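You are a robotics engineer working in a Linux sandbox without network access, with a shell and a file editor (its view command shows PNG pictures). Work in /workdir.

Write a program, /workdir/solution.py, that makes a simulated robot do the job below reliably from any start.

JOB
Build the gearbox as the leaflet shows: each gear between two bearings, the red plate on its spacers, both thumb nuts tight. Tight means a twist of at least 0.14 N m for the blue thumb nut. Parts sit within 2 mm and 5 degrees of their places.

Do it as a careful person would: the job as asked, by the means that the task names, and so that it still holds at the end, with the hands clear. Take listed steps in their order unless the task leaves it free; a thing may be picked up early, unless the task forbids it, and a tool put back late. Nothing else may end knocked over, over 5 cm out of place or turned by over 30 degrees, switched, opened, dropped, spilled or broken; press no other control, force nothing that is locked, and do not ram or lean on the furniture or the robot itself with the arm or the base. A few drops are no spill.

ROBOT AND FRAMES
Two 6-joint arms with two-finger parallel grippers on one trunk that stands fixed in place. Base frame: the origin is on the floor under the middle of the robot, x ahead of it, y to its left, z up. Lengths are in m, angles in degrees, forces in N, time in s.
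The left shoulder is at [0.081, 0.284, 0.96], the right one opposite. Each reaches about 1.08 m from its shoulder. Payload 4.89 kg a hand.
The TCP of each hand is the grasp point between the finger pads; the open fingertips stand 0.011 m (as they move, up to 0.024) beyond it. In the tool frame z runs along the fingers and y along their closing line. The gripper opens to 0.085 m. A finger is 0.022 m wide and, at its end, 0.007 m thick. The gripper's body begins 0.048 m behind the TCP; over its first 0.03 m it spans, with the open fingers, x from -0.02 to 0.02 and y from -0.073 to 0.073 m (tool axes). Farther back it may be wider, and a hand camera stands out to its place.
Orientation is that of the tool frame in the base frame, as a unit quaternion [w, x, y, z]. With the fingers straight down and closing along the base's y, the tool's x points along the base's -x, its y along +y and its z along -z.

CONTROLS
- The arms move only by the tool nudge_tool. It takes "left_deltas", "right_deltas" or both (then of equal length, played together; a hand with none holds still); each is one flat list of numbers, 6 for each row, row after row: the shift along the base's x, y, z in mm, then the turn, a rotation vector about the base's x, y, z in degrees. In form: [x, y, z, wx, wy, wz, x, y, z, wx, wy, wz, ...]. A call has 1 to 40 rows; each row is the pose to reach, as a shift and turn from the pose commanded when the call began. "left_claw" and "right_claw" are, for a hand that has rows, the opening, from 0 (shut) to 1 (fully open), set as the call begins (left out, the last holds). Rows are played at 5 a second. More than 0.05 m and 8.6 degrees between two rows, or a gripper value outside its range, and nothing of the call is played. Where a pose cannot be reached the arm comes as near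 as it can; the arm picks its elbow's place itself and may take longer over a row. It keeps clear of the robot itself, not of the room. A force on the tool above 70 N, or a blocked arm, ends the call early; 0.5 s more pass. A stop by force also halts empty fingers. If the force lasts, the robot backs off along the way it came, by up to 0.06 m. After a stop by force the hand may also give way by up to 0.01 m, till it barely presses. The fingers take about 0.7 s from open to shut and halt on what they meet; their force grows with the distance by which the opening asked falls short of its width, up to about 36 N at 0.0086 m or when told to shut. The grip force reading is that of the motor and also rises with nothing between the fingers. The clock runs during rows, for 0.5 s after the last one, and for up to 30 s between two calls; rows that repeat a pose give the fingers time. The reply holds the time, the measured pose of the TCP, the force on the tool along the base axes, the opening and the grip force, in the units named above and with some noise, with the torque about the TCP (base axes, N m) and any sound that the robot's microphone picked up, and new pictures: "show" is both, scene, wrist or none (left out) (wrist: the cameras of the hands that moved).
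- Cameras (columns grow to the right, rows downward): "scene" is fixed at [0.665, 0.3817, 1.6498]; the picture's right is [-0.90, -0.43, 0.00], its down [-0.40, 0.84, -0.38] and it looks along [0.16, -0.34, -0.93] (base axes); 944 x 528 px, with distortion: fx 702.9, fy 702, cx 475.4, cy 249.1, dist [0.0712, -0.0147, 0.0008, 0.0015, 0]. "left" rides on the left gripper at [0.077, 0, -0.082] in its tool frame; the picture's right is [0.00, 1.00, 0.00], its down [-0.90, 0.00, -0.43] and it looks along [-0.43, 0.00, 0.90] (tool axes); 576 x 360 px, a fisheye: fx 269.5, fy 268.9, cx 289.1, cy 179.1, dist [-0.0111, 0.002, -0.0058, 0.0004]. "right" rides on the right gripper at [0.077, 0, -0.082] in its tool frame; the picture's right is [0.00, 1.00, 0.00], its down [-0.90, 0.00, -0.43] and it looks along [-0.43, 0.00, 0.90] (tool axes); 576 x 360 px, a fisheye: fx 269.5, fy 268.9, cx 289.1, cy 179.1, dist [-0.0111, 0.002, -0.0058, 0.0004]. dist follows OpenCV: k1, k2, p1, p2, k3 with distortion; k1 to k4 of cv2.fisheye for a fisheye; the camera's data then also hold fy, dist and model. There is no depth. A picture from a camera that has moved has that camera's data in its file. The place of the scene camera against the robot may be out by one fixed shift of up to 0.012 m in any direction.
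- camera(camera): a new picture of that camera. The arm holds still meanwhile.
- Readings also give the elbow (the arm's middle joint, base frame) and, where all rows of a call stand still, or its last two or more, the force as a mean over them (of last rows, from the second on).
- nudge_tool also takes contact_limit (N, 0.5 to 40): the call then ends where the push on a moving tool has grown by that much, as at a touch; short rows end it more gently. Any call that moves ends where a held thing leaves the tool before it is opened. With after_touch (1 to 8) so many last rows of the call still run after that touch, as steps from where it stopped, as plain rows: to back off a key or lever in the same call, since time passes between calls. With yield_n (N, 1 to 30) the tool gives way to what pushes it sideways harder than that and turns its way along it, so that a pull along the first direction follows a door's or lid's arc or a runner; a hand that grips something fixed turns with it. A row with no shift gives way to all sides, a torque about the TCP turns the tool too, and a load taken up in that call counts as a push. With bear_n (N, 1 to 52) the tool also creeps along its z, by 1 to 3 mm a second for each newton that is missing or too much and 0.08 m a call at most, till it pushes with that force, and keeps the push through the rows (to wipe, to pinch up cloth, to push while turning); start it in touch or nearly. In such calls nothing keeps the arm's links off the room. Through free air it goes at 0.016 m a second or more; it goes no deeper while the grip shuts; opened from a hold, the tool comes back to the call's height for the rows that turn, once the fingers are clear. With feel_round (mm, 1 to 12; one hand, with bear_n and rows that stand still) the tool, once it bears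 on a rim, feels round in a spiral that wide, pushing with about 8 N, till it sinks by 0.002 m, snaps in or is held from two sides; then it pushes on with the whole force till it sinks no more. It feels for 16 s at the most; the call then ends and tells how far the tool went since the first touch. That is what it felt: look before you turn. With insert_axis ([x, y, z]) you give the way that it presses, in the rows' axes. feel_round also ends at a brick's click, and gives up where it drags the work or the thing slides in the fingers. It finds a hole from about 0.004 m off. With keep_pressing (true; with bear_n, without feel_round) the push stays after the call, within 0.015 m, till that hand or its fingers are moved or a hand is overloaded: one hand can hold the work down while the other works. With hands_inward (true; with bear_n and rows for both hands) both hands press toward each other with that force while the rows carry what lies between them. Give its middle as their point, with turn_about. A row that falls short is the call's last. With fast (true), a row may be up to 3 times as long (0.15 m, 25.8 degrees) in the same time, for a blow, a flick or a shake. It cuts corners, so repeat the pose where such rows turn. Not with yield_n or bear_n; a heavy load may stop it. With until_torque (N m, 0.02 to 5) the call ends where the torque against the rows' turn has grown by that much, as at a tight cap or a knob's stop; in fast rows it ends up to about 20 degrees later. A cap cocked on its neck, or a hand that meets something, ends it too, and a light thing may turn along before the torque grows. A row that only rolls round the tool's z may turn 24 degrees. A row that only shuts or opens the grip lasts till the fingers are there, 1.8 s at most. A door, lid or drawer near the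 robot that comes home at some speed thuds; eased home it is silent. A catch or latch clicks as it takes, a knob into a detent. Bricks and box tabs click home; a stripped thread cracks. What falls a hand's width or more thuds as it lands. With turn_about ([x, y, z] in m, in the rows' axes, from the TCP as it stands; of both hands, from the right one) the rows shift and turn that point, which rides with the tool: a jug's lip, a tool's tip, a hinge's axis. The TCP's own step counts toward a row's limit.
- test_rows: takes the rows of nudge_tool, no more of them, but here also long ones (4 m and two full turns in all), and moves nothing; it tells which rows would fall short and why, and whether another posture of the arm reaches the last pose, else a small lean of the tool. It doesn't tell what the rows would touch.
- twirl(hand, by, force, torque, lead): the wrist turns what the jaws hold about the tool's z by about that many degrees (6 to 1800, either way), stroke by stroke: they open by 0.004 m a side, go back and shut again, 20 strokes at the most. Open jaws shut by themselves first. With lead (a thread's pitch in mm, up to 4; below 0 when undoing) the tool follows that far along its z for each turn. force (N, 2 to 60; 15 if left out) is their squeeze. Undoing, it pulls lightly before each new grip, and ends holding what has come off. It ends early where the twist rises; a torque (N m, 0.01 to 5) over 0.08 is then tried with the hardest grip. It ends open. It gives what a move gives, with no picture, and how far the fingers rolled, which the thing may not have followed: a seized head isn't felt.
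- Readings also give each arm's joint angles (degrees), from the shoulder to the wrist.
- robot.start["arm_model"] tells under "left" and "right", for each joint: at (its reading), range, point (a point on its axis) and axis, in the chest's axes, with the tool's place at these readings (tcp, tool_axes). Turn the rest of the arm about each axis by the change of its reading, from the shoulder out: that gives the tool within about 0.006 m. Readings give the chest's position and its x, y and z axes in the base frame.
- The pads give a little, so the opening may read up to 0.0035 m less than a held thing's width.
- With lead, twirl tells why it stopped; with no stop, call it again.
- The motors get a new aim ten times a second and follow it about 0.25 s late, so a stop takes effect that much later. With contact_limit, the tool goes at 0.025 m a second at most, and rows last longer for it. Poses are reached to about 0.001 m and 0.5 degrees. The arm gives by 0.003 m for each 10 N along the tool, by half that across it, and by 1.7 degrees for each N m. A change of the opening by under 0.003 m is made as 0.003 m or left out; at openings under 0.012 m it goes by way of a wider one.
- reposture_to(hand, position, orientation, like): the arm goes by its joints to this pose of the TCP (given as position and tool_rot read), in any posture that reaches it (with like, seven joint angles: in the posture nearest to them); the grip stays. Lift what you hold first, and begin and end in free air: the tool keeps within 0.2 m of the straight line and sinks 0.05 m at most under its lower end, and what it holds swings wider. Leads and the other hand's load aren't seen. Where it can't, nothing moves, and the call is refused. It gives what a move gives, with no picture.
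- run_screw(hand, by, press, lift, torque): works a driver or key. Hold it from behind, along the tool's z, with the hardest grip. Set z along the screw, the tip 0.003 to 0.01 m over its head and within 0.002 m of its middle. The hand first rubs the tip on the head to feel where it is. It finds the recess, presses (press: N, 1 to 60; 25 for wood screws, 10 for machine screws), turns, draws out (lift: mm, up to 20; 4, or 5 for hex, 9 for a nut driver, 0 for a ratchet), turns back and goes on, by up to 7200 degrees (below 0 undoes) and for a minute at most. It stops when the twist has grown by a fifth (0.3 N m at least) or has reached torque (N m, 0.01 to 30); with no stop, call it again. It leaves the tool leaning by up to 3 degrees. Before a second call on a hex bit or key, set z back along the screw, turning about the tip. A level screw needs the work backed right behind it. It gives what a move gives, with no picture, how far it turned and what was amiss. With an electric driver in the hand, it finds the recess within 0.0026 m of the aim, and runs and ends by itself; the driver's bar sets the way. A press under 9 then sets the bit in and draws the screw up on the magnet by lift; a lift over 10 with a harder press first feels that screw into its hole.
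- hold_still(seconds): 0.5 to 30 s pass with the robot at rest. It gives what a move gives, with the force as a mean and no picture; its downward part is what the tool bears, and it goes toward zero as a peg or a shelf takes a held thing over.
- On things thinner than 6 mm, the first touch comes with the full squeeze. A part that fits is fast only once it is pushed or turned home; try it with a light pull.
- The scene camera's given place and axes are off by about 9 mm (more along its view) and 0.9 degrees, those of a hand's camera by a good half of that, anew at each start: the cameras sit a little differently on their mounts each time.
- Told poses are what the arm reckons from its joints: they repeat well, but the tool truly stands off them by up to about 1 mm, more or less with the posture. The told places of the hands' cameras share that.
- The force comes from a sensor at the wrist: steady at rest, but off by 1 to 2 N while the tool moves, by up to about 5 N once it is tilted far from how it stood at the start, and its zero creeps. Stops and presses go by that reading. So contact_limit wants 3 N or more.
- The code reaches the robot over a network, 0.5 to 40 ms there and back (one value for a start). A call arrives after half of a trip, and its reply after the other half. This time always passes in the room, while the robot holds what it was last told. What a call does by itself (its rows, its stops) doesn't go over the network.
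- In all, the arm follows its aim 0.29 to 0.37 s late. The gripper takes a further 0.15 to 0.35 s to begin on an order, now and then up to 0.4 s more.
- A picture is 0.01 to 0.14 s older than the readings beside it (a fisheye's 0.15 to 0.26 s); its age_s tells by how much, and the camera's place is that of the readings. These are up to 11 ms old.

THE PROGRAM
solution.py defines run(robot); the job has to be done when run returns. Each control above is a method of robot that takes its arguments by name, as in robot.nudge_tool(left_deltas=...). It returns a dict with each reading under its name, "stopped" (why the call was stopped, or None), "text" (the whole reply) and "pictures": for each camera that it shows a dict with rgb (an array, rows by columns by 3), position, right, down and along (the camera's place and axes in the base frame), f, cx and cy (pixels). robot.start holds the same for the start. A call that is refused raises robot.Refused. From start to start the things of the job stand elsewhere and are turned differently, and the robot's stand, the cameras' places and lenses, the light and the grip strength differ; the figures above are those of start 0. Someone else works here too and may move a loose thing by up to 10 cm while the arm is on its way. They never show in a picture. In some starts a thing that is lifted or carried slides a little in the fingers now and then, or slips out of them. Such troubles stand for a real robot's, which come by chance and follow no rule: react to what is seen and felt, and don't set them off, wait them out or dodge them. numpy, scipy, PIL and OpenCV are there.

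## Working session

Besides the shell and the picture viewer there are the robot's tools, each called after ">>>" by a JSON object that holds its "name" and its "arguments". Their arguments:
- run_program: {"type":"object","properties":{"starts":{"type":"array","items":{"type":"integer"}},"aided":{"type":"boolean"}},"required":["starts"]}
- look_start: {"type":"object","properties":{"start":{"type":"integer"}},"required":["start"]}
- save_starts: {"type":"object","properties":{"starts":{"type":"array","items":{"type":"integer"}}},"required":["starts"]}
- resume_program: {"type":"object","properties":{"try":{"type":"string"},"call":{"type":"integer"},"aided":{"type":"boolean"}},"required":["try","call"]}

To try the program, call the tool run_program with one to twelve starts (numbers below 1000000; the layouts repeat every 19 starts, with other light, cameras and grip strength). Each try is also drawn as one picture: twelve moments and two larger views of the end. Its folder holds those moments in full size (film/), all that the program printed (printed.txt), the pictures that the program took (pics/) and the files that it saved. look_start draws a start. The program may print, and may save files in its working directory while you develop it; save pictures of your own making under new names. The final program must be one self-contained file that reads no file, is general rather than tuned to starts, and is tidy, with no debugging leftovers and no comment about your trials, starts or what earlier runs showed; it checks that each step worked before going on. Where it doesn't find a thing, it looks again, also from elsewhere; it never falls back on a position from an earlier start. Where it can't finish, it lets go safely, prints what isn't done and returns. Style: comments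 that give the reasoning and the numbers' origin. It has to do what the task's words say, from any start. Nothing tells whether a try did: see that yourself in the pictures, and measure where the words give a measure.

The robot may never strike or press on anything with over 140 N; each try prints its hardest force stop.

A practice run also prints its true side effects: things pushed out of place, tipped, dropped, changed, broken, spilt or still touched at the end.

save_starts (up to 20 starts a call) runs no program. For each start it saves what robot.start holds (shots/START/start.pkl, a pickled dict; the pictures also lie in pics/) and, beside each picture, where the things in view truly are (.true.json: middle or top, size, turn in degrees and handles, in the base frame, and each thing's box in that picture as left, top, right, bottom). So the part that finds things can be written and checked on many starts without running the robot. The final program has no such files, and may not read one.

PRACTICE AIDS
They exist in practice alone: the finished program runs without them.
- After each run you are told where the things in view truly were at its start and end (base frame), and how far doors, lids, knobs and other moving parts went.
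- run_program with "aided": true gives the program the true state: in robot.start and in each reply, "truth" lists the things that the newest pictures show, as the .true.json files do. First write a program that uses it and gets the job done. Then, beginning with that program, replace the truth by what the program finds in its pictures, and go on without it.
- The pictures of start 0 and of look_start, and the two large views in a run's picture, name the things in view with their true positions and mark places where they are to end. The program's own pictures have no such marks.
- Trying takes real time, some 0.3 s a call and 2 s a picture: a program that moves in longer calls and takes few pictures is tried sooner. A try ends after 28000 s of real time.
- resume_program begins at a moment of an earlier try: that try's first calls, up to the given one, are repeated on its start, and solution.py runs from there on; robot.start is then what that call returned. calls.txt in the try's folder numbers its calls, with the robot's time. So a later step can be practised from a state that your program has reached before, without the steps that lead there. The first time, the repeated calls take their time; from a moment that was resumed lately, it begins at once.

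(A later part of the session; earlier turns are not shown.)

>>> {"name": "run_program", "arguments": {"starts": [53,54,55,56,57,58,59,60,61,62,63,64], "aided": true}}

```text
start 53: the program ran to its end; ended at 1096 s after 313 calls; force stops 0; side effects: none; picture: runs/042_start53/film.png
truly, at the start (base frame, m): small sealed bearing middle [0.805, 0.335, 0.752], turned 29.0 degrees; small sealed bearing middle [0.794, 0.278, 0.752], turned -104.0 degrees; small gear middle [0.875, 0.325, 0.767], turned -90.0 degrees; small sealed bearing middle [0.715, 0.325, 0.752], turned -90.0 degrees; small sealed bearing middle [0.715, 0.26, 0.752], turned -90.0 degrees; medium gear middle [0.875, 0.255, 0.767], turned -90.0 degrees; large sealed bearing middle [0.79, -0.055, 0.752], turned -90.0 degrees; large sealed bearing middle [0.79, -0.125, 0.752], turned -90.0 degrees; large gear middle [0.908, -0.074, 0.764], turned 7.0 degrees; gearbox top plate middle [0.705, 0.1, 0.76], turned -90.0 degrees; spacer sleeve middle [0.626, -0.111, 0.754], turned -49.0 degrees; spacer sleeve middle [0.659, -0.026, 0.762], turned -34.0 degrees; blue thumb nut middle [0.908, 0.14, 0.755], turned -90.0 degrees; blue thumb nut middle [0.908, 0.06, 0.755], turned -90.0 degrees; gearbox kit board middle [0.79, 0.1, 0.751], turned -90.0 degrees; gearbox base plate middle [0.825, 0.1, 0.777], turned -90.0 degrees
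truly, at the end (base frame, m): small sealed bearing middle [0.824, 0.146, 0.786], turned -64.0 degrees; small gear middle [0.823, 0.146, 0.773], turned 178.0 degrees; small sealed bearing middle [0.823, 0.113, 0.786], turned 151.0 degrees; medium gear middle [0.823, 0.113, 0.773], turned 179.0 degrees; large sealed bearing middle [0.822, 0.067, 0.786], turned -12.0 degrees; large gear middle [0.822, 0.067, 0.773], turned 86.0 degrees; gearbox top plate middle [0.822, 0.1, 0.789], turned -92.0 degrees; spacer sleeve middle [0.82, 0.024, 0.77], turned -112.0 degrees; blue thumb nut middle [0.82, 0.024, 0.8], turned 172.0 degrees; blue thumb nut middle [0.824, 0.176, 0.8], turned 153.0 degrees
[37] trouble: the fingers did not close on the large bearing
[313] the gearbox is built
real 1770 s, sim 1096 s

start 54: the program ran to its end; ended at 1413 s after 418 calls; force stops 0; side effects: none; picture: runs/042_start54/film.png
truly, at the start (base frame, m): small sealed bearing middle [0.79, 0.225, 0.752], turned -90.0 degrees; small sealed bearing middle [0.79, 0.16, 0.752], turned -90.0 degrees; small gear middle [0.875, 0.225, 0.767], turned -90.0 degrees; small sealed bearing middle [0.715, 0.225, 0.752], turned -90.0 degrees; small sealed bearing middle [0.735, 0.149, 0.752], turned 156.0 degrees; medium gear middle [0.859, 0.162, 0.764], turned 1.0 degrees; large sealed bearing middle [0.79, -0.155, 0.752], turned -90.0 degrees; large sealed bearing middle [0.773, -0.215, 0.752], turned 17.0 degrees; large gear middle [0.875, -0.17, 0.767], turned -90.0 degrees; gearbox top plate middle [0.705, 0.0, 0.76], turned -90.0 degrees; spacer sleeve middle [0.927, -0.077, 0.762], turned 173.0 degrees; spacer sleeve middle [0.866, -0.231, 0.762], turned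 -178.0 degrees; blue thumb nut middle [0.908, 0.04, 0.755], turned -90.0 degrees; blue thumb nut middle [0.908, -0.04, 0.755], turned -90.0 degrees; gearbox kit board middle [0.79, 0.0, 0.751], turned -90.0 degrees; gearbox base plate middle [0.825, 0.0, 0.777], turned -90.0 degrees
truly, at the end (base frame, m): small sealed bearing middle [0.824, 0.014, 0.786], turned 178.0 degrees; small gear middle [0.825, 0.046, 0.773], turned 179.0 degrees; small sealed bearing middle [0.825, 0.046, 0.786], turned 134.0 degrees; medium gear middle [0.824, 0.014, 0.773], turned -80.0 degrees; large sealed bearing middle [0.823, -0.032, 0.786], turned -73.0 degrees; large gear middle [0.824, -0.032, 0.773], turned -11.0 degrees; gearbox top plate middle [0.824, 0.0, 0.789], turned -91.0 degrees; spacer sleeve middle [0.825, 0.076, 0.77], turned -111.0 degrees; spacer sleeve middle [0.823, -0.075, 0.77], turned -88.0 degrees; blue thumb nut middle [0.825, 0.076, 0.8], turned -90.0 degrees; blue thumb nut middle [0.823, -0.076, 0.8], turned -55.0 degrees
[40] trouble: let go on purpose
[80] trouble: let go on purpose
[248] trouble: the left hand did not get there: stopped in row 5 (left hand): the held thing left the tool; the commanded pose is now the measured one
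[274] trouble: let go on purpose
[300] trouble: let go on purpose
[418] the gearbox is built
real 2421 s, sim 1413 s

start 55: the program ran to its end; ended at 1451 s after 406 calls; force stops 0; side effects: none; picture: runs/042_start55/film.png
truly, at the start (base frame, m): small sealed bearing middle [0.79, 0.125, 0.752], turned -90.0 degrees; small sealed bearing middle [0.777, 0.061, 0.752], turned -123.0 degrees; small gear middle [0.875, 0.125, 0.767], turned -90.0 degrees; small sealed bearing middle [0.715, 0.125, 0.752], turned -90.0 degrees; small sealed bearing middle [0.73, 0.042, 0.752], turned -150.0 degrees; medium gear middle [0.876, 0.036, 0.764], turned 125.0 degrees; large sealed bearing middle [0.787, -0.268, 0.752], turned -152.0 degrees; large sealed bearing middle [0.79, -0.325, 0.752], turned -90.0 degrees; large gear middle [0.875, -0.27, 0.767], turned -90.0 degrees; gearbox top plate middle [0.705, -0.1, 0.76], turned -90.0 degrees; spacer sleeve middle [0.66, -0.282, 0.762], turned 104.0 degrees; spacer sleeve middle [0.704, -0.22, 0.762], turned -39.0 degrees; blue thumb nut middle [0.901, -0.043, 0.755], turned 51.0 degrees; blue thumb nut middle [0.908, -0.14, 0.755], turned -90.0 degrees; gearbox kit board middle [0.79, -0.1, 0.751], turned -90.0 degrees; gearbox base plate middle [0.825, -0.1, 0.777], turned -90.0 degrees
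truly, at the end (base frame, m): small sealed bearing middle [0.825, -0.053, 0.786], turned -170.0 degrees; small sealed bearing middle [0.825, -0.086, 0.786], turned -7.0 degrees; small gear middle [0.825, -0.053, 0.773], turned -170.0 degrees; medium gear middle [0.825, -0.086, 0.773], turned 156.0 degrees; large sealed bearing middle [0.825, -0.131, 0.786], turned 0.0 degrees; large gear middle [0.825, -0.132, 0.773], turned 1.0 degrees; gearbox top plate middle [0.825, -0.099, 0.789], turned -90.0 degrees; spacer sleeve middle [0.824, -0.023, 0.77], turned 41.0 degrees; blue thumb nut middle [0.825, -0.023, 0.8], turned -85.0 degrees; blue thumb nut middle [0.825, -0.175, 0.8], turned -48.0 degrees
[40] trouble: let go on purpose
[95] trouble: let go on purpose
[122] trouble: let go on purpose
[203] trouble: let go on purpose
[231] trouble: let go on purpose
[406] the gearbox is built
real 2622 s, sim 1450 s

start 56: the program ran to its end; ended at 1185 s after 309 calls; force stops 0; side effects: none; picture: runs/042_start56/film.png
truly, at the start (base frame, m): small sealed bearing middle [0.79, 0.275, 0.752], turned -90.0 degrees; small sealed bearing middle [0.79, 0.223, 0.752], turned 54.0 degrees; small gear middle [0.897, 0.302, 0.761], turned -31.0 degrees; small sealed bearing middle [0.715, 0.275, 0.752], turned -90.0 degrees; small sealed bearing middle [0.715, 0.21, 0.752], turned -90.0 degrees; medium gear middle [0.875, 0.205, 0.767], turned -90.0 degrees; large sealed bearing middle [0.79, -0.105, 0.752], turned -90.0 degrees; large sealed bearing middle [0.79, -0.175, 0.752], turned -90.0 degrees; large gear middle [0.897, -0.132, 0.764], turned -170.0 degrees; gearbox top plate middle [0.705, 0.05, 0.76], turned -90.0 degrees;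 spacer sleeve middle [0.653, -0.082, 0.762], turned 165.0 degrees; spacer sleeve middle [0.912, -0.061, 0.762], turned -135.0 degrees; blue thumb nut middle [0.908, 0.09, 0.755], turned -90.0 degrees; blue thumb nut middle [0.895, 0.026, 0.755], turned -87.0 degrees; gearbox kit board middle [0.79, 0.05, 0.751], turned -90.0 degrees; gearbox base plate middle [0.825, 0.05, 0.777], turned -90.0 degrees
truly, at the end (base frame, m): small sealed bearing middle [0.825, 0.097, 0.786], turned -37.0 degrees; small gear middle [0.825, 0.097, 0.773], turned -35.0 degrees; small sealed bearing middle [0.825, 0.064, 0.786], turned -169.0 degrees; medium gear middle [0.825, 0.063, 0.773], turned -164.0 degrees; large sealed bearing middle [0.825, 0.018, 0.786], turned -11.0 degrees; large gear middle [0.825, 0.018, 0.773], turned -68.0 degrees; gearbox top plate middle [0.825, 0.051, 0.789], turned -90.0 degrees; spacer sleeve middle [0.825, -0.025, 0.77], turned 110.0 degrees; blue thumb nut middle [0.824, -0.025, 0.8], turned 144.0 degrees; blue thumb nut middle [0.825, 0.127, 0.8], turned -170.0 degrees
[79] trouble: let go on purpose
[309] the gearbox is built
real 1831 s, sim 1184 s

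start 57: the program ran to its end; ended at 1794 s after 555 calls; force stops 0; side effects: none; picture: runs/042_start57/film.png
truly, at the start (base frame, m): small sealed bearing middle [0.84, 0.275, 0.752], turned -90.0 degrees; small sealed bearing middle [0.84, 0.21, 0.752], turned -90.0 degrees; small gear middle [0.912, 0.285, 0.764], turned 131.0 degrees; small sealed bearing middle [0.765, 0.275, 0.752], turned -90.0 degrees; small sealed bearing middle [0.772, 0.213, 0.752], turned -100.0 degrees; medium gear middle [0.925, 0.205, 0.767], turned -90.0 degrees; large sealed bearing middle [0.857, -0.085, 0.752], turned 77.0 degrees; large sealed bearing middle [0.84, -0.175, 0.752], turned -90.0 degrees; large gear middle [0.925, -0.12, 0.767], turned -90.0 degrees; gearbox top plate middle [0.755, 0.05, 0.76], turned -90.0 degrees; spacer sleeve middle [0.75, -0.077, 0.762], turned 57.0 degrees; spacer sleeve middle [0.68, -0.15, 0.754], turned 163.0 degrees; blue thumb nut middle [0.958, 0.09, 0.755], turned -90.0 degrees; blue thumb nut middle [0.958, 0.01, 0.755], turned -90.0 degrees; gearbox kit board middle [0.84, 0.05, 0.751], turned -90.0 degrees; gearbox base plate middle [0.875, 0.05, 0.777], turned -90.0 degrees
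truly, at the end (base frame, m): small sealed bearing middle [0.875, 0.095, 0.786], turned -178.0 degrees; small gear middle [0.875, 0.095, 0.773], turned 61.0 degrees; small sealed bearing middle [0.875, 0.095, 0.76], turned 180.0 degrees; small sealed bearing middle [0.875, 0.062, 0.786], turned 179.0 degrees; medium gear middle [0.875, 0.062, 0.773], turned -171.0 degrees; large sealed bearing middle [0.874, 0.016, 0.786], turned 155.0 degrees; large gear middle [0.874, 0.016, 0.773], turned 30.0 degrees; gearbox top plate middle [0.874, 0.05, 0.789], turned -90.0 degrees; spacer sleeve middle [0.874, -0.026, 0.77], turned 125.0 degrees; spacer sleeve middle [0.875, 0.126, 0.77], turned 155.0 degrees; blue thumb nut middle [0.874, -0.026, 0.8], turned 171.0 degrees; blue thumb nut middle [0.875, 0.126, 0.8], turned 174.0 degrees
[54] trouble: let go on purpose
[147] trouble: let go on purpose
[228] trouble: let go on purpose
[297] trouble: let go on purpose
[347] trouble: the red plate did not go in
[380] trouble: let go on purpose
[432] trouble: the left hand did not get there: stopped in row 5 (left hand): the held thing left the tool; the commanded pose is now the measured one
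[555] the gearbox is built
real 2953 s, sim 1794 s

start 58: the program ran to its end; ended at 1381 s after 389 calls; force stops 0; side effects: none; picture: runs/042_start58/film.png
truly, at the start (base frame, m): small sealed bearing middle [0.778, 0.236, 0.752], turned -44.0 degrees; small sealed bearing middle [0.79, 0.16, 0.752], turned -90.0 degrees; small gear middle [0.875, 0.225, 0.767], turned -90.0 degrees; small sealed bearing middle [0.718, 0.243, 0.752], turned -177.0 degrees; small sealed bearing middle [0.715, 0.16, 0.752], turned -90.0 degrees; medium gear middle [0.875, 0.155, 0.767], turned -90.0 degrees; large sealed bearing middle [0.79, -0.155, 0.752], turned -90.0 degrees; large sealed bearing middle [0.79, -0.225, 0.752], turned -90.0 degrees; large gear middle [0.875, -0.17, 0.767], turned -90.0 degrees; gearbox top plate middle [0.705, 0.0, 0.76], turned -90.0 degrees; spacer sleeve middle [0.708, -0.12, 0.762], turned -55.0 degrees; spacer sleeve middle [0.645, -0.245, 0.762], turned -128.0 degrees; blue thumb nut middle [0.908, 0.04, 0.755], turned -90.0 degrees; blue thumb nut middle [0.903, -0.029, 0.755], turned -57.0 degrees; gearbox kit board middle [0.79, 0.0, 0.751], turned -90.0 degrees; gearbox base plate middle [0.825, 0.0, 0.777], turned -90.0 degrees
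truly, at the end (base frame, m): small sealed bearing middle [0.825, 0.046, 0.786], turned -137.0 degrees; small gear middle [0.825, 0.046, 0.773], turned 180.0 degrees; small sealed bearing middle [0.824, 0.013, 0.786], turned 94.0 degrees; medium gear middle [0.824, 0.013, 0.773], turned -170.0 degrees; large sealed bearing middle [0.824, -0.032, 0.786], turned -1.0 degrees; large gear middle [0.825, -0.032, 0.773], turned -12.0 degrees; gearbox top plate middle [0.824, 0.001, 0.789], turned -91.0 degrees; spacer sleeve middle [0.825, 0.077, 0.77], turned -113.0 degrees; blue thumb nut middle [0.824, -0.076, 0.8], turned -176.0 degrees; blue thumb nut middle [0.825, 0.076, 0.8], turned -24.0 degrees
[41] trouble: let go on purpose
[104] trouble: let go on purpose
[199] trouble: let go on purpose
[227] trouble: let go on purpose
[389] the gearbox is built
real 2395 s, sim 1381 s

start 59: the program ran to its end; ended at 3209 s after 836 calls; force stops 0; side effects: none; picture: runs/042_start59/film.png
truly, at the start (base frame, m): small sealed bearing middle [0.82, 0.259, 0.752], turned 2.0 degrees; small sealed bearing middle [0.84, 0.21, 0.752], turned -90.0 degrees; small gear middle [0.925, 0.275, 0.767], turned -90.0 degrees; small sealed bearing middle [0.781, 0.27, 0.752], turned 22.0 degrees; small sealed bearing middle [0.765, 0.21, 0.752], turned -90.0 degrees; medium gear middle [0.931, 0.192, 0.764], turned 156.0 degrees; large sealed bearing middle [0.832, -0.122, 0.752], turned -157.0 degrees; large sealed bearing middle [0.84, -0.175, 0.752], turned -90.0 degrees; large gear middle [0.925, -0.12, 0.767], turned -90.0 degrees; gearbox top plate middle [0.755, 0.05, 0.76], turned -90.0 degrees; spacer sleeve middle [1.002, -0.014,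 0.754], turned -11.0 degrees; spacer sleeve middle [0.883, -0.182, 0.762], turned 43.0 degrees; blue thumb nut middle [0.958, 0.09, 0.755], turned -90.0 degrees; blue thumb nut middle [0.958, 0.01, 0.755], turned -90.0 degrees
truly, at the end (base frame, m): small sealed bearing middle [0.898, 0.059, 0.786], turned 169.0 degrees; medium gear middle [0.899, 0.059, 0.773], turned 102.0 degrees; large sealed bearing middle [0.879, 0.018, 0.787], turned -50.0 degrees; large gear middle [0.879, 0.018, 0.773], turned -52.0 degrees; gearbox top plate middle [0.893, 0.046, 0.799], turned -115.0 degrees; spacer sleeve middle [0.925, 0.117, 0.77], turned -86.0 degrees; blue thumb nut middle [0.861, -0.022, 0.802], turned -1.0 degrees; blue thumb nut middle [0.912, 0.089, 0.809], turned 160.0 degrees; gearbox base plate middle [0.893, 0.047, 0.777], turned -115.0 degrees; gearbox kit board middle [0.841, 0.05, 0.751], turned -90.0 degrees; gearbox leaflet middle [1.164, -0.022, 0.873], turned -96.0 degrees
[55] trouble: let go on purpose
[107] trouble: let go on purpose
[177] trouble: let go on purpose
[285] trouble: let go on purpose
[347] trouble: the red plate did not go in
[380] trouble: let go on purpose
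[401] trouble: the red plate is not where it was seen
[426] trouble: let go on purpose
[491] trouble: the thumb nut did not go in
[604] trouble: the thumb nut did not screw down
[664] trouble: the thumb nut did not screw down
[723] trouble: the thumb nut did not screw down
[781] trouble: the thumb nut did not screw down
real 5757 s, sim 3209 s

start 60: the program ran to its end; ended at 1443 s after 420 calls; force stops 0; side effects: none; picture: runs/042_start60/film.png
truly, at the start (base frame, m): small sealed bearing middle [0.79, 0.225, 0.752], turned -90.0 degrees; small sealed bearing middle [0.783, 0.141, 0.752], turned 100.0 degrees; small gear middle [0.875, 0.225, 0.767], turned -90.0 degrees; small sealed bearing middle [0.715, 0.225, 0.752], turned -90.0 degrees; small sealed bearing middle [0.715, 0.16, 0.752], turned -90.0 degrees; medium gear middle [0.894, 0.135, 0.764], turned -26.0 degrees; large sealed bearing middle [0.79, -0.155, 0.752], turned -90.0 degrees; large sealed bearing middle [0.79, -0.225, 0.752], turned -90.0 degrees; large gear middle [0.867, -0.192, 0.764], turned 148.0 degrees; gearbox top plate middle [0.705, 0.0, 0.76], turned -90.0 degrees; spacer sleeve middle [0.669, -0.208, 0.762], turned 42.0 degrees; spacer sleeve middle [0.742, -0.142, 0.762], turned -144.0 degrees; blue thumb nut middle [0.908, 0.04, 0.755], turned -90.0 degrees; blue thumb nut middle [0.908, -0.04, 0.755], turned -90.0 degrees; gearbox kit board middle [0.79, 0.0, 0.751], turned -90.0 degrees; gearbox base plate middle [0.825, 0.0, 0.777], turned -90.0 degrees
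truly, at the end (base frame, m): small sealed bearing middle [0.826, 0.046, 0.786], turned 179.0 degrees; small gear middle [0.826, 0.046, 0.773], turned -180.0 degrees; small sealed bearing middle [0.825, 0.013, 0.786], turned -170.0 degrees; medium gear middle [0.825, 0.013, 0.773], turned 171.0 degrees; large sealed bearing middle [0.824, -0.032, 0.786], turned 0.0 degrees; large gear middle [0.824, -0.032, 0.773], turned 168.0 degrees; gearbox top plate middle [0.825, 0.0, 0.789], turned -91.0 degrees; spacer sleeve middle [0.824, -0.075, 0.77], turned -76.0 degrees; blue thumb nut middle [0.826, 0.076, 0.8], turned 178.0 degrees; blue thumb nut middle [0.824, -0.076, 0.8], turned 166.0 degrees
[68] trouble: let go on purpose
[108] trouble: let go on purpose
[136] trouble: let go on purpose
[164] trouble: let go on purpose
[275] trouble: let go on purpose
[420] the gearbox is built
real 2490 s, sim 1443 s

start 61: the program ran to its end; ended at 1522 s after 494 calls; force stops 0; side effects: gearbox spacer0 on the floor; picture: runs/042_start61/film.png
truly, at the start (base frame, m): small sealed bearing middle [0.79, 0.225, 0.752], turned -90.0 degrees; small sealed bearing middle [0.784, 0.153, 0.752], turned -128.0 degrees; small gear middle [0.89, 0.207, 0.761], turned -39.0 degrees; small sealed bearing middle [0.715, 0.225, 0.752], turned -90.0 degrees; small sealed bearing middle [0.715, 0.16, 0.752], turned -90.0 degrees; medium gear middle [0.875, 0.155, 0.767], turned -90.0 degrees; large sealed bearing middle [0.79, -0.155, 0.752], turned -90.0 degrees; large sealed bearing middle [0.791, -0.212, 0.752], turned -168.0 degrees; large gear middle [0.875, -0.17, 0.767], turned -90.0 degrees; gearbox top plate middle [0.705, 0.0, 0.76],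 turned -90.0 degrees; spacer sleeve middle [0.688, -0.295, 0.746], turned 178.0 degrees; spacer sleeve middle [0.722, -0.118, 0.762], turned 117.0 degrees; blue thumb nut middle [0.908, 0.04, 0.755], turned -90.0 degrees; blue thumb nut middle [0.908, -0.04, 0.755], turned -90.0 degrees; gearbox kit board middle [0.79, 0.0, 0.751], turned -90.0 degrees
truly, at the end (base frame, m): small sealed bearing middle [0.825, 0.013, 0.786], turned 179.0 degrees; small sealed bearing middle [0.825, 0.046, 0.76], turned 151.0 degrees; small gear middle [0.825, 0.046, 0.773], turned -81.0 degrees; small sealed bearing middle [0.825, 0.046, 0.786], turned -170.0 degrees; small sealed bearing middle [0.825, 0.013, 0.76], turned -32.0 degrees; medium gear middle [0.825, 0.013, 0.773], turned 163.0 degrees; large sealed bearing middle [0.824, -0.033, 0.786], turned -33.0 degrees; large gear middle [0.824, -0.033, 0.773], turned -9.0 degrees; gearbox top plate middle [0.705, 0.0, 0.76], turned -90.0 degrees; spacer sleeve middle [0.498, -0.128, 0.006], turned -118.0 degrees; spacer sleeve middle [0.825, -0.077, 0.77], turned -162.0 degrees; blue thumb nut middle [0.908, 0.04, 0.755], turned -90.0 degrees; blue thumb nut middle [0.908, -0.04, 0.755], turned -90.0 degrees
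[78] trouble: let go on purpose
[132] trouble: the right arm was stopped: stopped in row 10 (right hand): the held thing left the tool; the commanded pose is now the measured one
[219] trouble: the right arm was stopped: stopped in row 9 (right hand): the held thing left the tool; the commanded pose is now the measured one
[250] trouble: let go on purpose
[275] trouble: the spacer is not where it was seen
[300] trouble: the spacer is not where it was seen
[323] trouble: the spacer could not be gripped as it lay
[347] trouble: the spacer is not where it was seen
[372] trouble: the spacer is not where it was seen
[396] trouble: the spacer is not where it was seen
[419] trouble: the spacer is not where it was seen
[444] trouble: the spacer is not where it was seen
[468] trouble: the spacer is not where it was seen
[491] trouble: the spacer is not where it was seen
[491] giving up: it failed too often
[494] not done: place spacer, place red plate, place thumb nut, place thumb nut, tighten thumb nut, tighten thumb nut
real 2360 s, sim 1522 s

start 62: the program ran to its end; ended at 3208 s after 1091 calls; force stops 0; side effects: none; picture: runs/042_start62/film.png
truly, at the start (base frame, m): small sealed bearing middle [0.79, 0.175, 0.752], turned -90.0 degrees; small sealed bearing middle [0.804, 0.091, 0.752], turned 148.0 degrees; small gear middle [0.875, 0.175, 0.767], turned -90.0 degrees; small sealed bearing middle [0.715, 0.175, 0.752], turned -90.0 degrees; small sealed bearing middle [0.715, 0.11, 0.752], turned -90.0 degrees; medium gear middle [0.875, 0.105, 0.767], turned -90.0 degrees; large sealed bearing middle [0.79, -0.205, 0.752], turned -90.0 degrees; large sealed bearing middle [0.79, -0.275, 0.752], turned -90.0 degrees; large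 gear middle [0.875, -0.22, 0.767], turned -90.0 degrees; gearbox top plate middle [0.705, -0.05, 0.76], turned -90.0 degrees; spacer sleeve middle [0.692, -0.301, 0.762], turned 28.0 degrees; spacer sleeve middle [0.88, -0.281, 0.762], turned 78.0 degrees; blue thumb nut middle [0.908, -0.01, 0.755], turned -90.0 degrees; blue thumb nut middle [0.908, -0.09, 0.755], turned -90.0 degrees; gearbox kit board middle [0.79, -0.05, 0.751], turned -90.0 degrees; gearbox base plate middle [0.825, -0.05, 0.777], turned -90.0 degrees
truly, at the end (base frame, m): small sealed bearing middle [0.823, -0.002, 0.786], turned 105.0 degrees; small gear middle [0.823, -0.002, 0.773], turned 163.0 degrees; small sealed bearing middle [0.824, -0.037, 0.789], turned 90.0 degrees; medium gear middle [0.824, -0.034, 0.773], turned -170.0 degrees; large sealed bearing middle [0.826, -0.082, 0.786], turned -17.0 degrees; large gear middle [0.826, -0.081, 0.773], turned 77.0 degrees; gearbox top plate middle [0.791, -0.05, 0.769], turned -91.0 degrees; spacer sleeve middle [0.822, 0.028, 0.77], turned 98.0 degrees; spacer sleeve middle [0.826, -0.124, 0.77], turned 167.0 degrees; blue thumb nut middle [0.908, -0.01, 0.755], turned -90.0 degrees; blue thumb nut middle [0.908, -0.09, 0.755], turned -90.0 degrees; gearbox base plate middle [0.824, -0.048, 0.777], turned -88.0 degrees; gearbox kit board middle [0.79, -0.05, 0.751], turned -90.0 degrees; gearbox leaflet middle [1.138, -0.085, 0.873], turned -84.0 degrees
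[52] trouble: let go on purpose
[120] trouble: let go on purpose
[148] trouble: let go on purpose
[175] trouble: let go on purpose
[203] trouble: let go on purpose
[244] trouble: let go on purpose
[271] trouble: let go on purpose
[298] trouble: let go on purpose
[346] trouble: the small bearing is not in its place
[393] trouble: the small bearing did not go in
[434] trouble: the small bearing is not in its place
[455] trouble: the small bearing is not where it was seen
[488] trouble: the small bearing is not where it was seen
[506] trouble: the small bearing is not where it was seen
[540] trouble: the right arm was stopped: stopped in row 4 (right hand): the held thing left the tool; the commanded pose is now the measured one
[567] trouble: let go on purpose
[625] trouble: let go on purpose
[696] trouble: the red plate did not go in
[749] trouble: the red plate did not go in
[780] trouble: let go on purpose
[828] trouble: the red plate did not go in
[881] trouble: the red plate did not go in
[934] trouble: the red plate did not go in
[987] trouble: the red plate did not go in
[1039] trouble: the red plate did not go in
[1070] trouble: let go on purpose
real 4724 s, sim 3208 s

start 63: the program ran to its end; ended at 1345 s after 388 calls; force stops 0; side effects: none; picture: runs/042_start63/film.png
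truly, at the start (base frame, m): small sealed bearing middle [0.79, 0.125, 0.752], turned -90.0 degrees; small sealed bearing middle [0.79, 0.06, 0.752], turned -90.0 degrees; small gear middle [0.875, 0.125, 0.767], turned -90.0 degrees; small sealed bearing middle [0.704, 0.12, 0.752], turned -91.0 degrees; small sealed bearing middle [0.715, 0.06, 0.752], turned -90.0 degrees; medium gear middle [0.875, 0.055, 0.767], turned -90.0 degrees; large sealed bearing middle [0.799, -0.269, 0.752], turned -22.0 degrees; large sealed bearing middle [0.79, -0.325, 0.752], turned -90.0 degrees; large gear middle [0.875, -0.27, 0.767], turned -90.0 degrees; gearbox top plate middle [0.705, -0.1, 0.76], turned -90.0 degrees; spacer sleeve middle [0.777, -0.216, 0.762], turned 44.0 degrees; spacer sleeve middle [0.932, -0.302, 0.762], turned 120.0 degrees; blue thumb nut middle [0.908, -0.043, 0.755], turned -120.0 degrees; blue thumb nut middle [0.908, -0.14, 0.755], turned -90.0 degrees; gearbox kit board middle [0.79, -0.1, 0.751], turned -90.0 degrees; gearbox base plate middle [0.825, -0.1, 0.777], turned -90.0 degrees
truly, at the end (base frame, m): small sealed bearing middle [0.824, -0.054, 0.786], turned 170.0 degrees; small sealed bearing middle [0.824, -0.087, 0.786], turned -19.0 degrees; small gear middle [0.824, -0.054, 0.773], turned -171.0 degrees; small sealed bearing middle [0.824, -0.054, 0.76], turned -27.0 degrees; medium gear middle [0.823, -0.086, 0.773], turned -144.0 degrees; large sealed bearing middle [0.822, -0.132, 0.786], turned -2.0 degrees; large gear middle [0.822, -0.132, 0.773], turned -1.0 degrees; gearbox top plate middle [0.823, -0.099, 0.789], turned -92.0 degrees; spacer sleeve middle [0.825, -0.023, 0.77], turned 93.0 degrees; spacer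 sleeve middle [0.821, -0.176, 0.77], turned -155.0 degrees; blue thumb nut middle [0.825, -0.024, 0.8], turned 99.0 degrees; blue thumb nut middle [0.821, -0.176, 0.8], turned -52.0 degrees
[37] trouble: the fingers did not close on the large bearing
[85] trouble: let go on purpose
[112] trouble: let go on purpose
[194] trouble: let go on purpose
[253] trouble: let go on purpose
[388] the gearbox is built
real 2390 s, sim 1345 s

start 64: the program ran to its end; ended at 1713 s after 553 calls; force stops 0; side effects: none; picture: runs/042_start64/film.png
truly, at the start (base frame, m): small sealed bearing middle [0.79, 0.225, 0.752], turned -90.0 degrees; small sealed bearing middle [0.777, 0.143, 0.752], turned 63.0 degrees; small gear middle [0.875, 0.225, 0.767], turned -90.0 degrees; small sealed bearing middle [0.727, 0.225, 0.752], turned 108.0 degrees; small sealed bearing middle [0.715, 0.16, 0.752], turned -90.0 degrees; medium gear middle [0.875, 0.155, 0.767], turned -90.0 degrees; large sealed bearing middle [0.79, -0.155, 0.752], turned -90.0 degrees; large sealed bearing middle [0.79, -0.225, 0.752], turned -90.0 degrees; large gear middle [0.866, -0.149, 0.764], turned -145.0 degrees; gearbox top plate middle [0.705, 0.0, 0.76], turned -90.0 degrees; spacer sleeve middle [0.625, 0.089, 0.746], turned 98.0 degrees; spacer sleeve middle [0.953, -0.035, 0.754], turned 86.0 degrees; blue thumb nut middle [0.908, 0.04, 0.755], turned -90.0 degrees; blue thumb nut middle [0.908, -0.04, 0.755], turned -90.0 degrees; gearbox kit board middle [0.79, 0.0, 0.751], turned -90.0 degrees; gearbox base plate middle [0.825, 0.0, 0.777], turned -90.0 degrees
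truly, at the end (base frame, m): small sealed bearing middle [0.827, 0.013, 0.786], turned 177.0 degrees; small gear middle [0.828, 0.046, 0.773], turned -158.0 degrees; medium gear middle [0.827, 0.013, 0.773], turned -170.0 degrees; large sealed bearing middle [0.826, -0.033, 0.786], turned 116.0 degrees; large gear middle [0.825, -0.033, 0.773], turned 11.0 degrees; gearbox top plate middle [0.826, 0.0, 0.789], turned -92.0 degrees; spacer sleeve middle [0.828, 0.076, 0.77], turned -154.0 degrees; blue thumb nut middle [0.825, -0.076, 0.806], turned -173.0 degrees; blue thumb nut middle [0.827, 0.047, 0.801], turned 33.0 degrees
[90] trouble: let go on purpose
[130] trouble: let go on purpose
[276] trouble: let go on purpose
[308] trouble: let go on purpose
[333] trouble: the thumb nut is not where it was seen
[357] trouble: the thumb nut is not where it was seen
[381] trouble: the thumb nut is not where it was seen
[407] trouble: the left hand did not get there: stopped in row 18 (left hand): the force on the tool changed by as much as was asked; the commanded pose now lies on the row's line, as far along as the tool got
[431] trouble: the thumb nut is not where it was seen
[455] trouble: the thumb nut is not where it was seen
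[479] trouble: the thumb nut is not where it was seen
[503] trouble: the thumb nut is not where it was seen
[527] trouble: the thumb nut is not where it was seen
[550] trouble: the thumb nut is not where it was seen
[550] giving up: it failed too often
[553] not done: place thumb nut, tighten thumb nut, tighten thumb nut
real 2548 s, sim 1713 s
```

```bash
cd /workdir; cp good/v2.py solution.py
```

```text
(no output)
```

```bash
cd /workdir; awk '$1>=325 && $1<=520' runs/042_start59/events.txt | cut -c1-200
```

```text
325 903  held [0.3 0.  0.3] -0.5 q 0.89/0.89 err [ 0.6 -0.1  1.7] tilt 175
327 910  feel 4.2 lat [ 0.1 -0.1] [-0.7, 0.0, 0.0] 
329 918  feel 4.4 lat [ 0.2 -0.1] [-0.6, -0.5, 0.0] 
331 924  feel 6.9 lat [0.1 0.7] [-0.5, 0.6, -0.8] 
333 929  feel 17.6 lat [ 0.  -0.3] [-0.7, 0.7, -0.2] 
335 936  feel 4.0 lat [ 0.4 -0. ] [-0.4, -0.4, 0.7] 
337 943  feel 4.4 lat [-0.3 -0.8] [-0.6, -0.4, -0.1] 
339 948  feel 19.2 lat [0.7 0.4] [0.3, -0.1, 0.1] 
341 953  feel 9.2 lat [-0.6 -0.2] [-0.2, 0.4, -1.6] 
343 961  feel 3.8 lat [ 0.3 -0.3] [-0.1, -0.1, -1.2] 
345 965  feel 17.5 lat [-0.4  1.1] [-1.7, 1.0, -0.4] 
347 969  feel 17.5 lat [0.4 1.1] [0.0, 1.3, -0.2] 
347 969 PRINT trouble: the red plate did not go in
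353 990  feel -1.7 lat [ 0.4 -0.3] [-0.3, 0.2, 0.8] 
357 998 home red plate 0 37 False err [ 0.7 -0.7 15.8] tilt 0
370 1025 survey rp [756  50 763] 0; tn [959  90 757] 0; tn [959  10 756] 0
372 1039  base [-0.65  0.2 ] [875.03  49.5 ] yaw 0.74 
374 1046 inspect left red plate [755.   49.8 762.5] tilt 7.6 moved [-0.8  0.2 -0.3] err [-0.  -0.2  2.5] tilt 180
378 1055 pick left grip 34 lean 0 cost 0.9 True gap 0.0448
379 1057 LETGO red plate [855.  50. 833.]
380 1058 PRINT trouble: let go on purpose
385 1067 home red plate 0 37 False err [ 0.  -0.5 -1.2] tilt 180
398 1094 survey rp [887  52 767] 0; tn [959  10 756] 0; tn [959  90 756] 0
399 1108  base [0.37 0.46] [875.4   49.96] yaw 0.14 
401 1115 PRINT trouble: the red plate is not where it was seen
405 1122 home red plate 0 37 True err [ 0.4 -0.  -1.2] tilt 180
418 1150 survey tn [959  10 755] 0; tn [959  90 755] 0
420 1166 inspect left thumb nut [958.2  89.6 756.8] tilt 0.0 moved [-1.  -0.2  1.8] err [ 0.2 -0.4  1.8] tilt 0
424 1174 pick left grip 35 lean -15 cost 2.1 True gap 0.0216
425 1176 LETGO thumb nut [958.  89. 830.]
426 1177 PRINT trouble: let go on purpose
430 1184  base [1.02 0.15] [876.42  50.11] yaw 0.89 
436 1196 home thumb nut -76 52 False err [-80.4 -35.9  52.8] tilt 0
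449 1222 survey tn [956  85 757] 0; tn [959  10 756] 0
451 1236 inspect left thumb nut [955.5  84.4 756.8] tilt 0.0 moved [-0.1 -0.2 -0.3] err [ 0.5 -0.6  1.8] tilt 0
455 1245 pick left grip 34 lean -15 cost 2.4 True gap 0.022
456 1249  held [-0.5  0.  -0.4] 6.3 q 0.85/0.67 err [ 0.1 -0.4  1. ] tilt 1
456 1249  base [ 0.09 -0.18] [876.51  49.94] yaw 0.82 
459 1255  feel -0.3 lat [-0.1 -0.7] [-4.7, -0.3, 0.7] NO TOUCH
463 1266 inspect left thumb nut [958.4   9.6 756.8] tilt 0.0 moved [-0.7 -0.1  0.3] err [ 0.4 -0.4  1.8] tilt 0
467 1275 pick left grip 35 lean -20 cost 3.0 True gap 0.0216
468 1280  held [-0.5  0.  -0.4] 2.4 q 0.76/0.56 err [ 0.3 -0.3  1.6] tilt 0
468 1280  base [ 1.16 -5.34] [877.67  44.6 ] yaw 2.02 
471 1284  feel 5.9 lat [0.3 0.5] [-1.5, -0.5, 1.0] 
473 1288  feel 5.8 lat [-0.1 -0.2] [-1.5, -0.3, 1.0] 
475 1291  feel 5.9 lat [ 0.3 -0.5] [-1.9, -0.2, 1.6] 
477 1295  feel 5.6 lat [-0.1 -0.3] [-1.8, 0.1, 0.8] 
479 1298  feel 5.7 lat [0.1 0.7] [-1.7, -0.4, 0.7] 
481 1302  feel 5.7 lat [-0.2 -0.3] [-1.5, 0.1, 0.9] 
483 1305  feel 5.8 lat [ 0.5 -0.1] [-1.7, 0.1, 1.2] 
485 1309  feel 5.8 lat [ 0.1 -0. ] [-2.2, 0.1, 0.9] 
487 1312  feel 5.6 lat [0.1 0.3] [-1.1, 0.2, 1.6] 
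489 1316  feel 5.6 lat [-0.2 -0.2] [-1.8, 0.2, 0.7] 
491 1319  feel 5.8 lat [0. 0.] [-1.7, 0.0, 1.5] 
491 1319 PRINT trouble: the thumb nut did not go in
497 1342  feel -0.7 lat [-0.2 -0.1] [-2.1, -0.7, 0.6] NO TOUCH
500 1347  base [0.77 2.57] [878.44  47.17] yaw 1.12 
505 1354 home thumb nut 76 52 False err [ -0.  149.2   1.8] tilt 0
518 1382 survey tn [741  51 756] 0
```

```bash
cd /workdir; grep -n "red plate" runs/042_start59/events.txt | head -5 | cut -c1-160; awk '$1>=290 && $1<=600' runs/042_start62/events.txt | grep -v " base " | cut -c1-230
```

```text
100:279 782 inspect left red plate [755.2  49.6 764.3] tilt 0.0 moved [-0.4 -0.3  0.7] err [ 0.2 -0.4  4.3] tilt 0
102:284 792 LETGO red plate [815.  50. 833.]
104:290 804 home red plate 0 37 False err [ 0.7 -0.5 15.8] tilt 0
107:307 852 inspect left red plate [804.9  49.1 759.1] tilt 6.1 moved [ 0.1  1.9 -0.5] err [0.9 0.1 2.1] tilt 169
111:320 891 inspect left red plate [755.   49.1 762.6] tilt 5.2 moved [ 0.2 -0.3 -2.2] err [0.  0.1 2.6] tilt 180
290 834 survey rp [704 -50 766] 0; tn [908 -90 757] 0; tn [907 -10 757] 0; sb [745  71 752] 0; sb [875 105 753] 0; s [ 881 -280  761] 0; s [ 692 -301  762] 0
292 866 inspect right small bearing [744.8  70.7 751.9] tilt 0.0 moved [-0.4 -0.1  0.2] err [-0.2 -0.3 -0.1] tilt 0
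296 874 pick right grip 24 lean 0 cost 1.2 True gap 0.0213
297 876 LETGO small bearing [760.  51. 825.]
298 878 PRINT trouble: let go on purpose
304 890 home small bearing 12.9 30 False err [  3.9 -15.1   1.9] tilt 9
317 921 survey rp [705 -50 764] 0; tn [907  -9 758] 0; tn [908 -89 757] 0; sb [762  48 752] 0; sb [875 105 754] 0; s [ 881 -281  761] 0; s [ 693 -302  760] 0
319 953 inspect left small bearing [762.7  47.2 751.9] tilt 0.0 moved [ 0.3 -0.5 -0.5] err [-0.3  0.2 -0.1] tilt 0
323 962 pick left grip 24 lean 0 cost 1.2 True gap 0.0213
324 966  held [-0.6  0.  -0.4] -0.5 q 0.97/0.78 err [ 0.2  0.4 -0.6] tilt 0
326 970  feel 7.3 lat [0.4 0.1] [1.0, 0.0, 1.0] 
328 974  feel 3.7 lat [-0.4 -0. ] [0.8, 0.2, 1.1] 
330 979  feel 4.3 lat [0.2 0.5] [-0.1, 1.1, 0.3] 
332 983  feel 3.3 lat [-0.4 -0.2] [0.5, 0.3, 1.3] 
334 987  feel 3.2 lat [0.4 0.6] [0.9, 0.4, 1.6] 
336 992  feel 3.1 lat [-0.2 -0.5] [0.5, 0.3, 2.0] 
338 996  feel 5.9 lat [-0.4 -0.1] [0.3, 0.8, 1.3] 
340 1000  feel 3.5 lat [ 0.2 -0.1] [0.7, 0.0, 1.1] 
342 1005  feel 3.0 lat [0.5 0.3] [1.1, -0.2, 1.1] 
346 1013 home small bearing 12.9 30 False err [ 0.1  0.9 -3.1] tilt 18
346 1013 PRINT trouble: the small bearing is not in its place
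351 1021 home small bearing 12.9 30 False err [ 0.1  1.1 -3.1] tilt 18
364 1051 survey rp [705 -50 764] 0; tn [908 -10 757] 0; tn [908 -90 757] 0; sb [825 -37 788] 20; sb [875 175 753] 0; s [ 881 -281  761] 0; s [ 694 -302  760] 0
366 1086 inspect right small bearing [825.4 -37.8 789.8] tilt 19.5 moved [ 0.1 -0.5  1.7] err [0.4 0.2 0.8] tilt 18
370 1094 pick right grip 23 lean 0 cost 2.4 True gap 0.0216
371 1096  held [-0.4 -0.  -0.3] 2.4 q 0.89/0.77 err [ 0.2 -0.5  0.3] tilt 2
373 1101  feel 4.4 lat [0.3 0.4] [0.1, -0.1, 1.5] 
375 1106  feel 4.8 lat [0.5 0.3] [-0.2, -0.1, 0.4] 
377 1110  feel 4.6 lat [ 0.1 -0.3] [-0.1, -0.1, 0.5] 
379 1114  feel 4.5 lat [0.2 0.6] [0.3, 0.1, 0.8] 
381 1118  feel 4.4 lat [-0.6 -0.2] [0.1, -0.2, 0.9] 
383 1122  feel 4.7 lat [ 0.3 -0. ] [0.0, 0.2, -1.1] 
385 1126  feel 7.4 lat [-0.1 -0.1] [-0.1, -0.6, 0.4] 
387 1130  feel 3.7 lat [0.5 0.3] [-0.1, 0.6, 0.8] 
389 1134  feel 3.9 lat [-0.4 -0.4] [-0.5, -0.3, -0.1] 
391 1138  feel 7.6 lat [0.3 0.2] [0.3, -0.1, 0.4] 
393 1141  feel 7.5 lat [-0.3 -0.2] [0.3, -0.5, 0.6] 
393 1141 PRINT trouble: the small bearing did not go in
399 1165  feel 0.7 lat [-0.3 -0.3] [0.2, 0.2, -0.7] NO TOUCH
404 1175 home small bearing 12.9 30 False err [  5.2 -18.    2.9] tilt 0
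417 1203 survey rp [704 -51 765] 0; tn [908 -90 757] 0; tn [908 -10 757] 0; sb [690  90 751] 0; sb [875 105 754] 0; s [ 881 -280  761] 0; s [ 692 -301  762] 0
419 1234 inspect left small bearing [690.1  90.8 751.9] tilt 0.0 moved [0.1 0.4 0.7] err [ 0.1 -0.2 -0.1] tilt 0
423 1242 pick left grip 24 lean 0 cost 1.2 True gap 0.0221
424 1246  held [ 0.7 -0.   0.5] -1.0 q 0.97/0.63 err [ 0.3 -1.3 -0.1] tilt 1
426 1252  feel 3.1 lat [-0.1 -0.4] [0.8, -0.1, 0.5] 
428 1255  feel 8.3 lat [0.6 0.5] [0.5, 0.8, 1.2] 
430 1259  feel 2.7 lat [-0.1 -0.1] [0.1, 0.5, 0.4] 
434 1267 home small bearing 12.9 30 False err [-0.8 -0.  -3.1] tilt 16
434 1267 PRINT trouble: the small bearing is not in its place
439 1276 home small bearing 12.9 30 False err [-0.7  0.1 -3.1] tilt 16
452 1304 survey rp [705 -50 764] 0; tn [907 -10 758] 0; tn [908 -90 757] 0; sb [875 105 753] 0; sb [875 175 753] 0; s [ 881 -281  762] 0; s [ 693 -302  761] 0
455 1338 PRINT trouble: the small bearing is not where it was seen
460 1348 home small bearing 12.9 30 False err [-0.7  0.2 -3.1] tilt 16
473 1378 survey rp [705 -50 764] 0; tn [908 -10 757] 0; tn [908 -90 757] 0; sb [826 -37 788] 18; sb [875 105 753] 0; s [ 693 -301  761] 0; s [ 881 -281  761] 0
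475 1411 inspect right small bearing [826.  -37.3 788.8] tilt 16.9 moved [0.4 0.1 0.9] err [-0.  -0.3 -0.2] tilt 16
479 1418 pick right grip 24 lean 0 cost 2.4 True gap 0.0221
480 1421  held [0.1 0.  0.1] 1.4 q 0.88/0.88 err [ 0.1 -0.2  0.5] tilt 2
482 1426  feel 2.8 lat [0.3 0. ] [-0.5, 0.3, 0.5] 
485 1431 home small bearing 12.9 30 True err [-0.8 -0.3 -3.1] tilt 15
488 1442 PRINT trouble: the small bearing is not where it was seen
503 1473 survey rp [704 -50 765] 0; tn [908 -90 756] 0; tn [908 -10 757] 0; sb [875 105 754] 0; s [ 881 -280  761] 0; s [ 692 -301  762] 0
506 1508 PRINT trouble: the small bearing is not where it was seen
521 1539 survey rp [705 -50 764] 0; tn [908 -90 757] 0; tn [907  -9 758] 0; sb [820 -18 784] 0; s [ 881 -280  762] 0; s [ 693 -302  760] 0
523 1576 inspect right small bearing [819.2 -19.2 783.6] tilt 0.0 moved [-0.4 -0.8  0. ] err [ 0.2 -0.2  0.6] tilt 0
528 1595 pick right grip 24 lean 0 cost 6.3 False gap 0.0216
531 1614  feel 0.8 lat [0.2 0.8] [0.3, -1.1, 0.3] 
535 1624 inspect right small bearing [690.3  91.5 751.9] tilt 0.0 moved [0.2 0.8 0. ] err [ 0.3 -0.5 -0.1] tilt 0
539 1633 pick right grip 24 lean 0 cost 1.2 True gap 0.0216
540 1634   call right ['stopped in row 4 (right hand): the held thing left the tool; the commanded pose is now the measured one'] [0.6962 0.0869 0.8475] 
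540 1634 PRINT trouble: the right arm was stopped: stopped in row 4 (right hand): the held thing left the tool; the commanded pose is now the measured one
546 1645 home small bearing 45.75 30 False err [ 0.2  0.1 25.9] tilt 0
559 1675 survey rp [705 -50 764] 0; tn [908 -10 757] 0; tn [907 -90 757] 0; sb [690  92 752] 0; s [ 694 -302  760] 0; s [ 881 -281  761] 0
561 1694 inspect left small bearing [690.2  91.6 751.9] tilt 0.0 moved [ 0.5 -0.1 -0.5] err [ 0.2 -0.4 -0.1] tilt 0
565 1703 pick left grip 24 lean 0 cost 1.2 True gap 0.0221
566 1704 LETGO small bearing [697.  86. 825.]
567 1706 PRINT trouble: let go on purpose
573 1718 home small bearing 45.75 30 False err [ 0.4  0.1 25.9] tilt 0
586 1749 survey rp [704 -50 765] 0; tn [908 -90 757] 0; tn [907 -10 757] 0; sb [702  83 752] 0; s [ 881 -280  761] 0; s [ 692 -301  762] 0
588 1768 inspect right small bearing [701.2  82.6 751.9] tilt 0.0 moved [-0.3 -0.3  0.1] err [ 0.2 -0.4 -0.1] tilt 0
592 1776 pick right grip 24 lean 0 cost 1.2 True gap 0.0213
593 1780  held [-0. -0. -0.] 0.0 q 0.91/0.91 err [ 0.5  0.6 -0.6] tilt 0
596 1786  feel -0.3 lat [-0.   0.7] [0.6, -0.6, 0.3] NO TOUCH
599 1791 home small bearing 45.75 30 True err [ 0.3 -0.1 -0.1] tilt 0
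```

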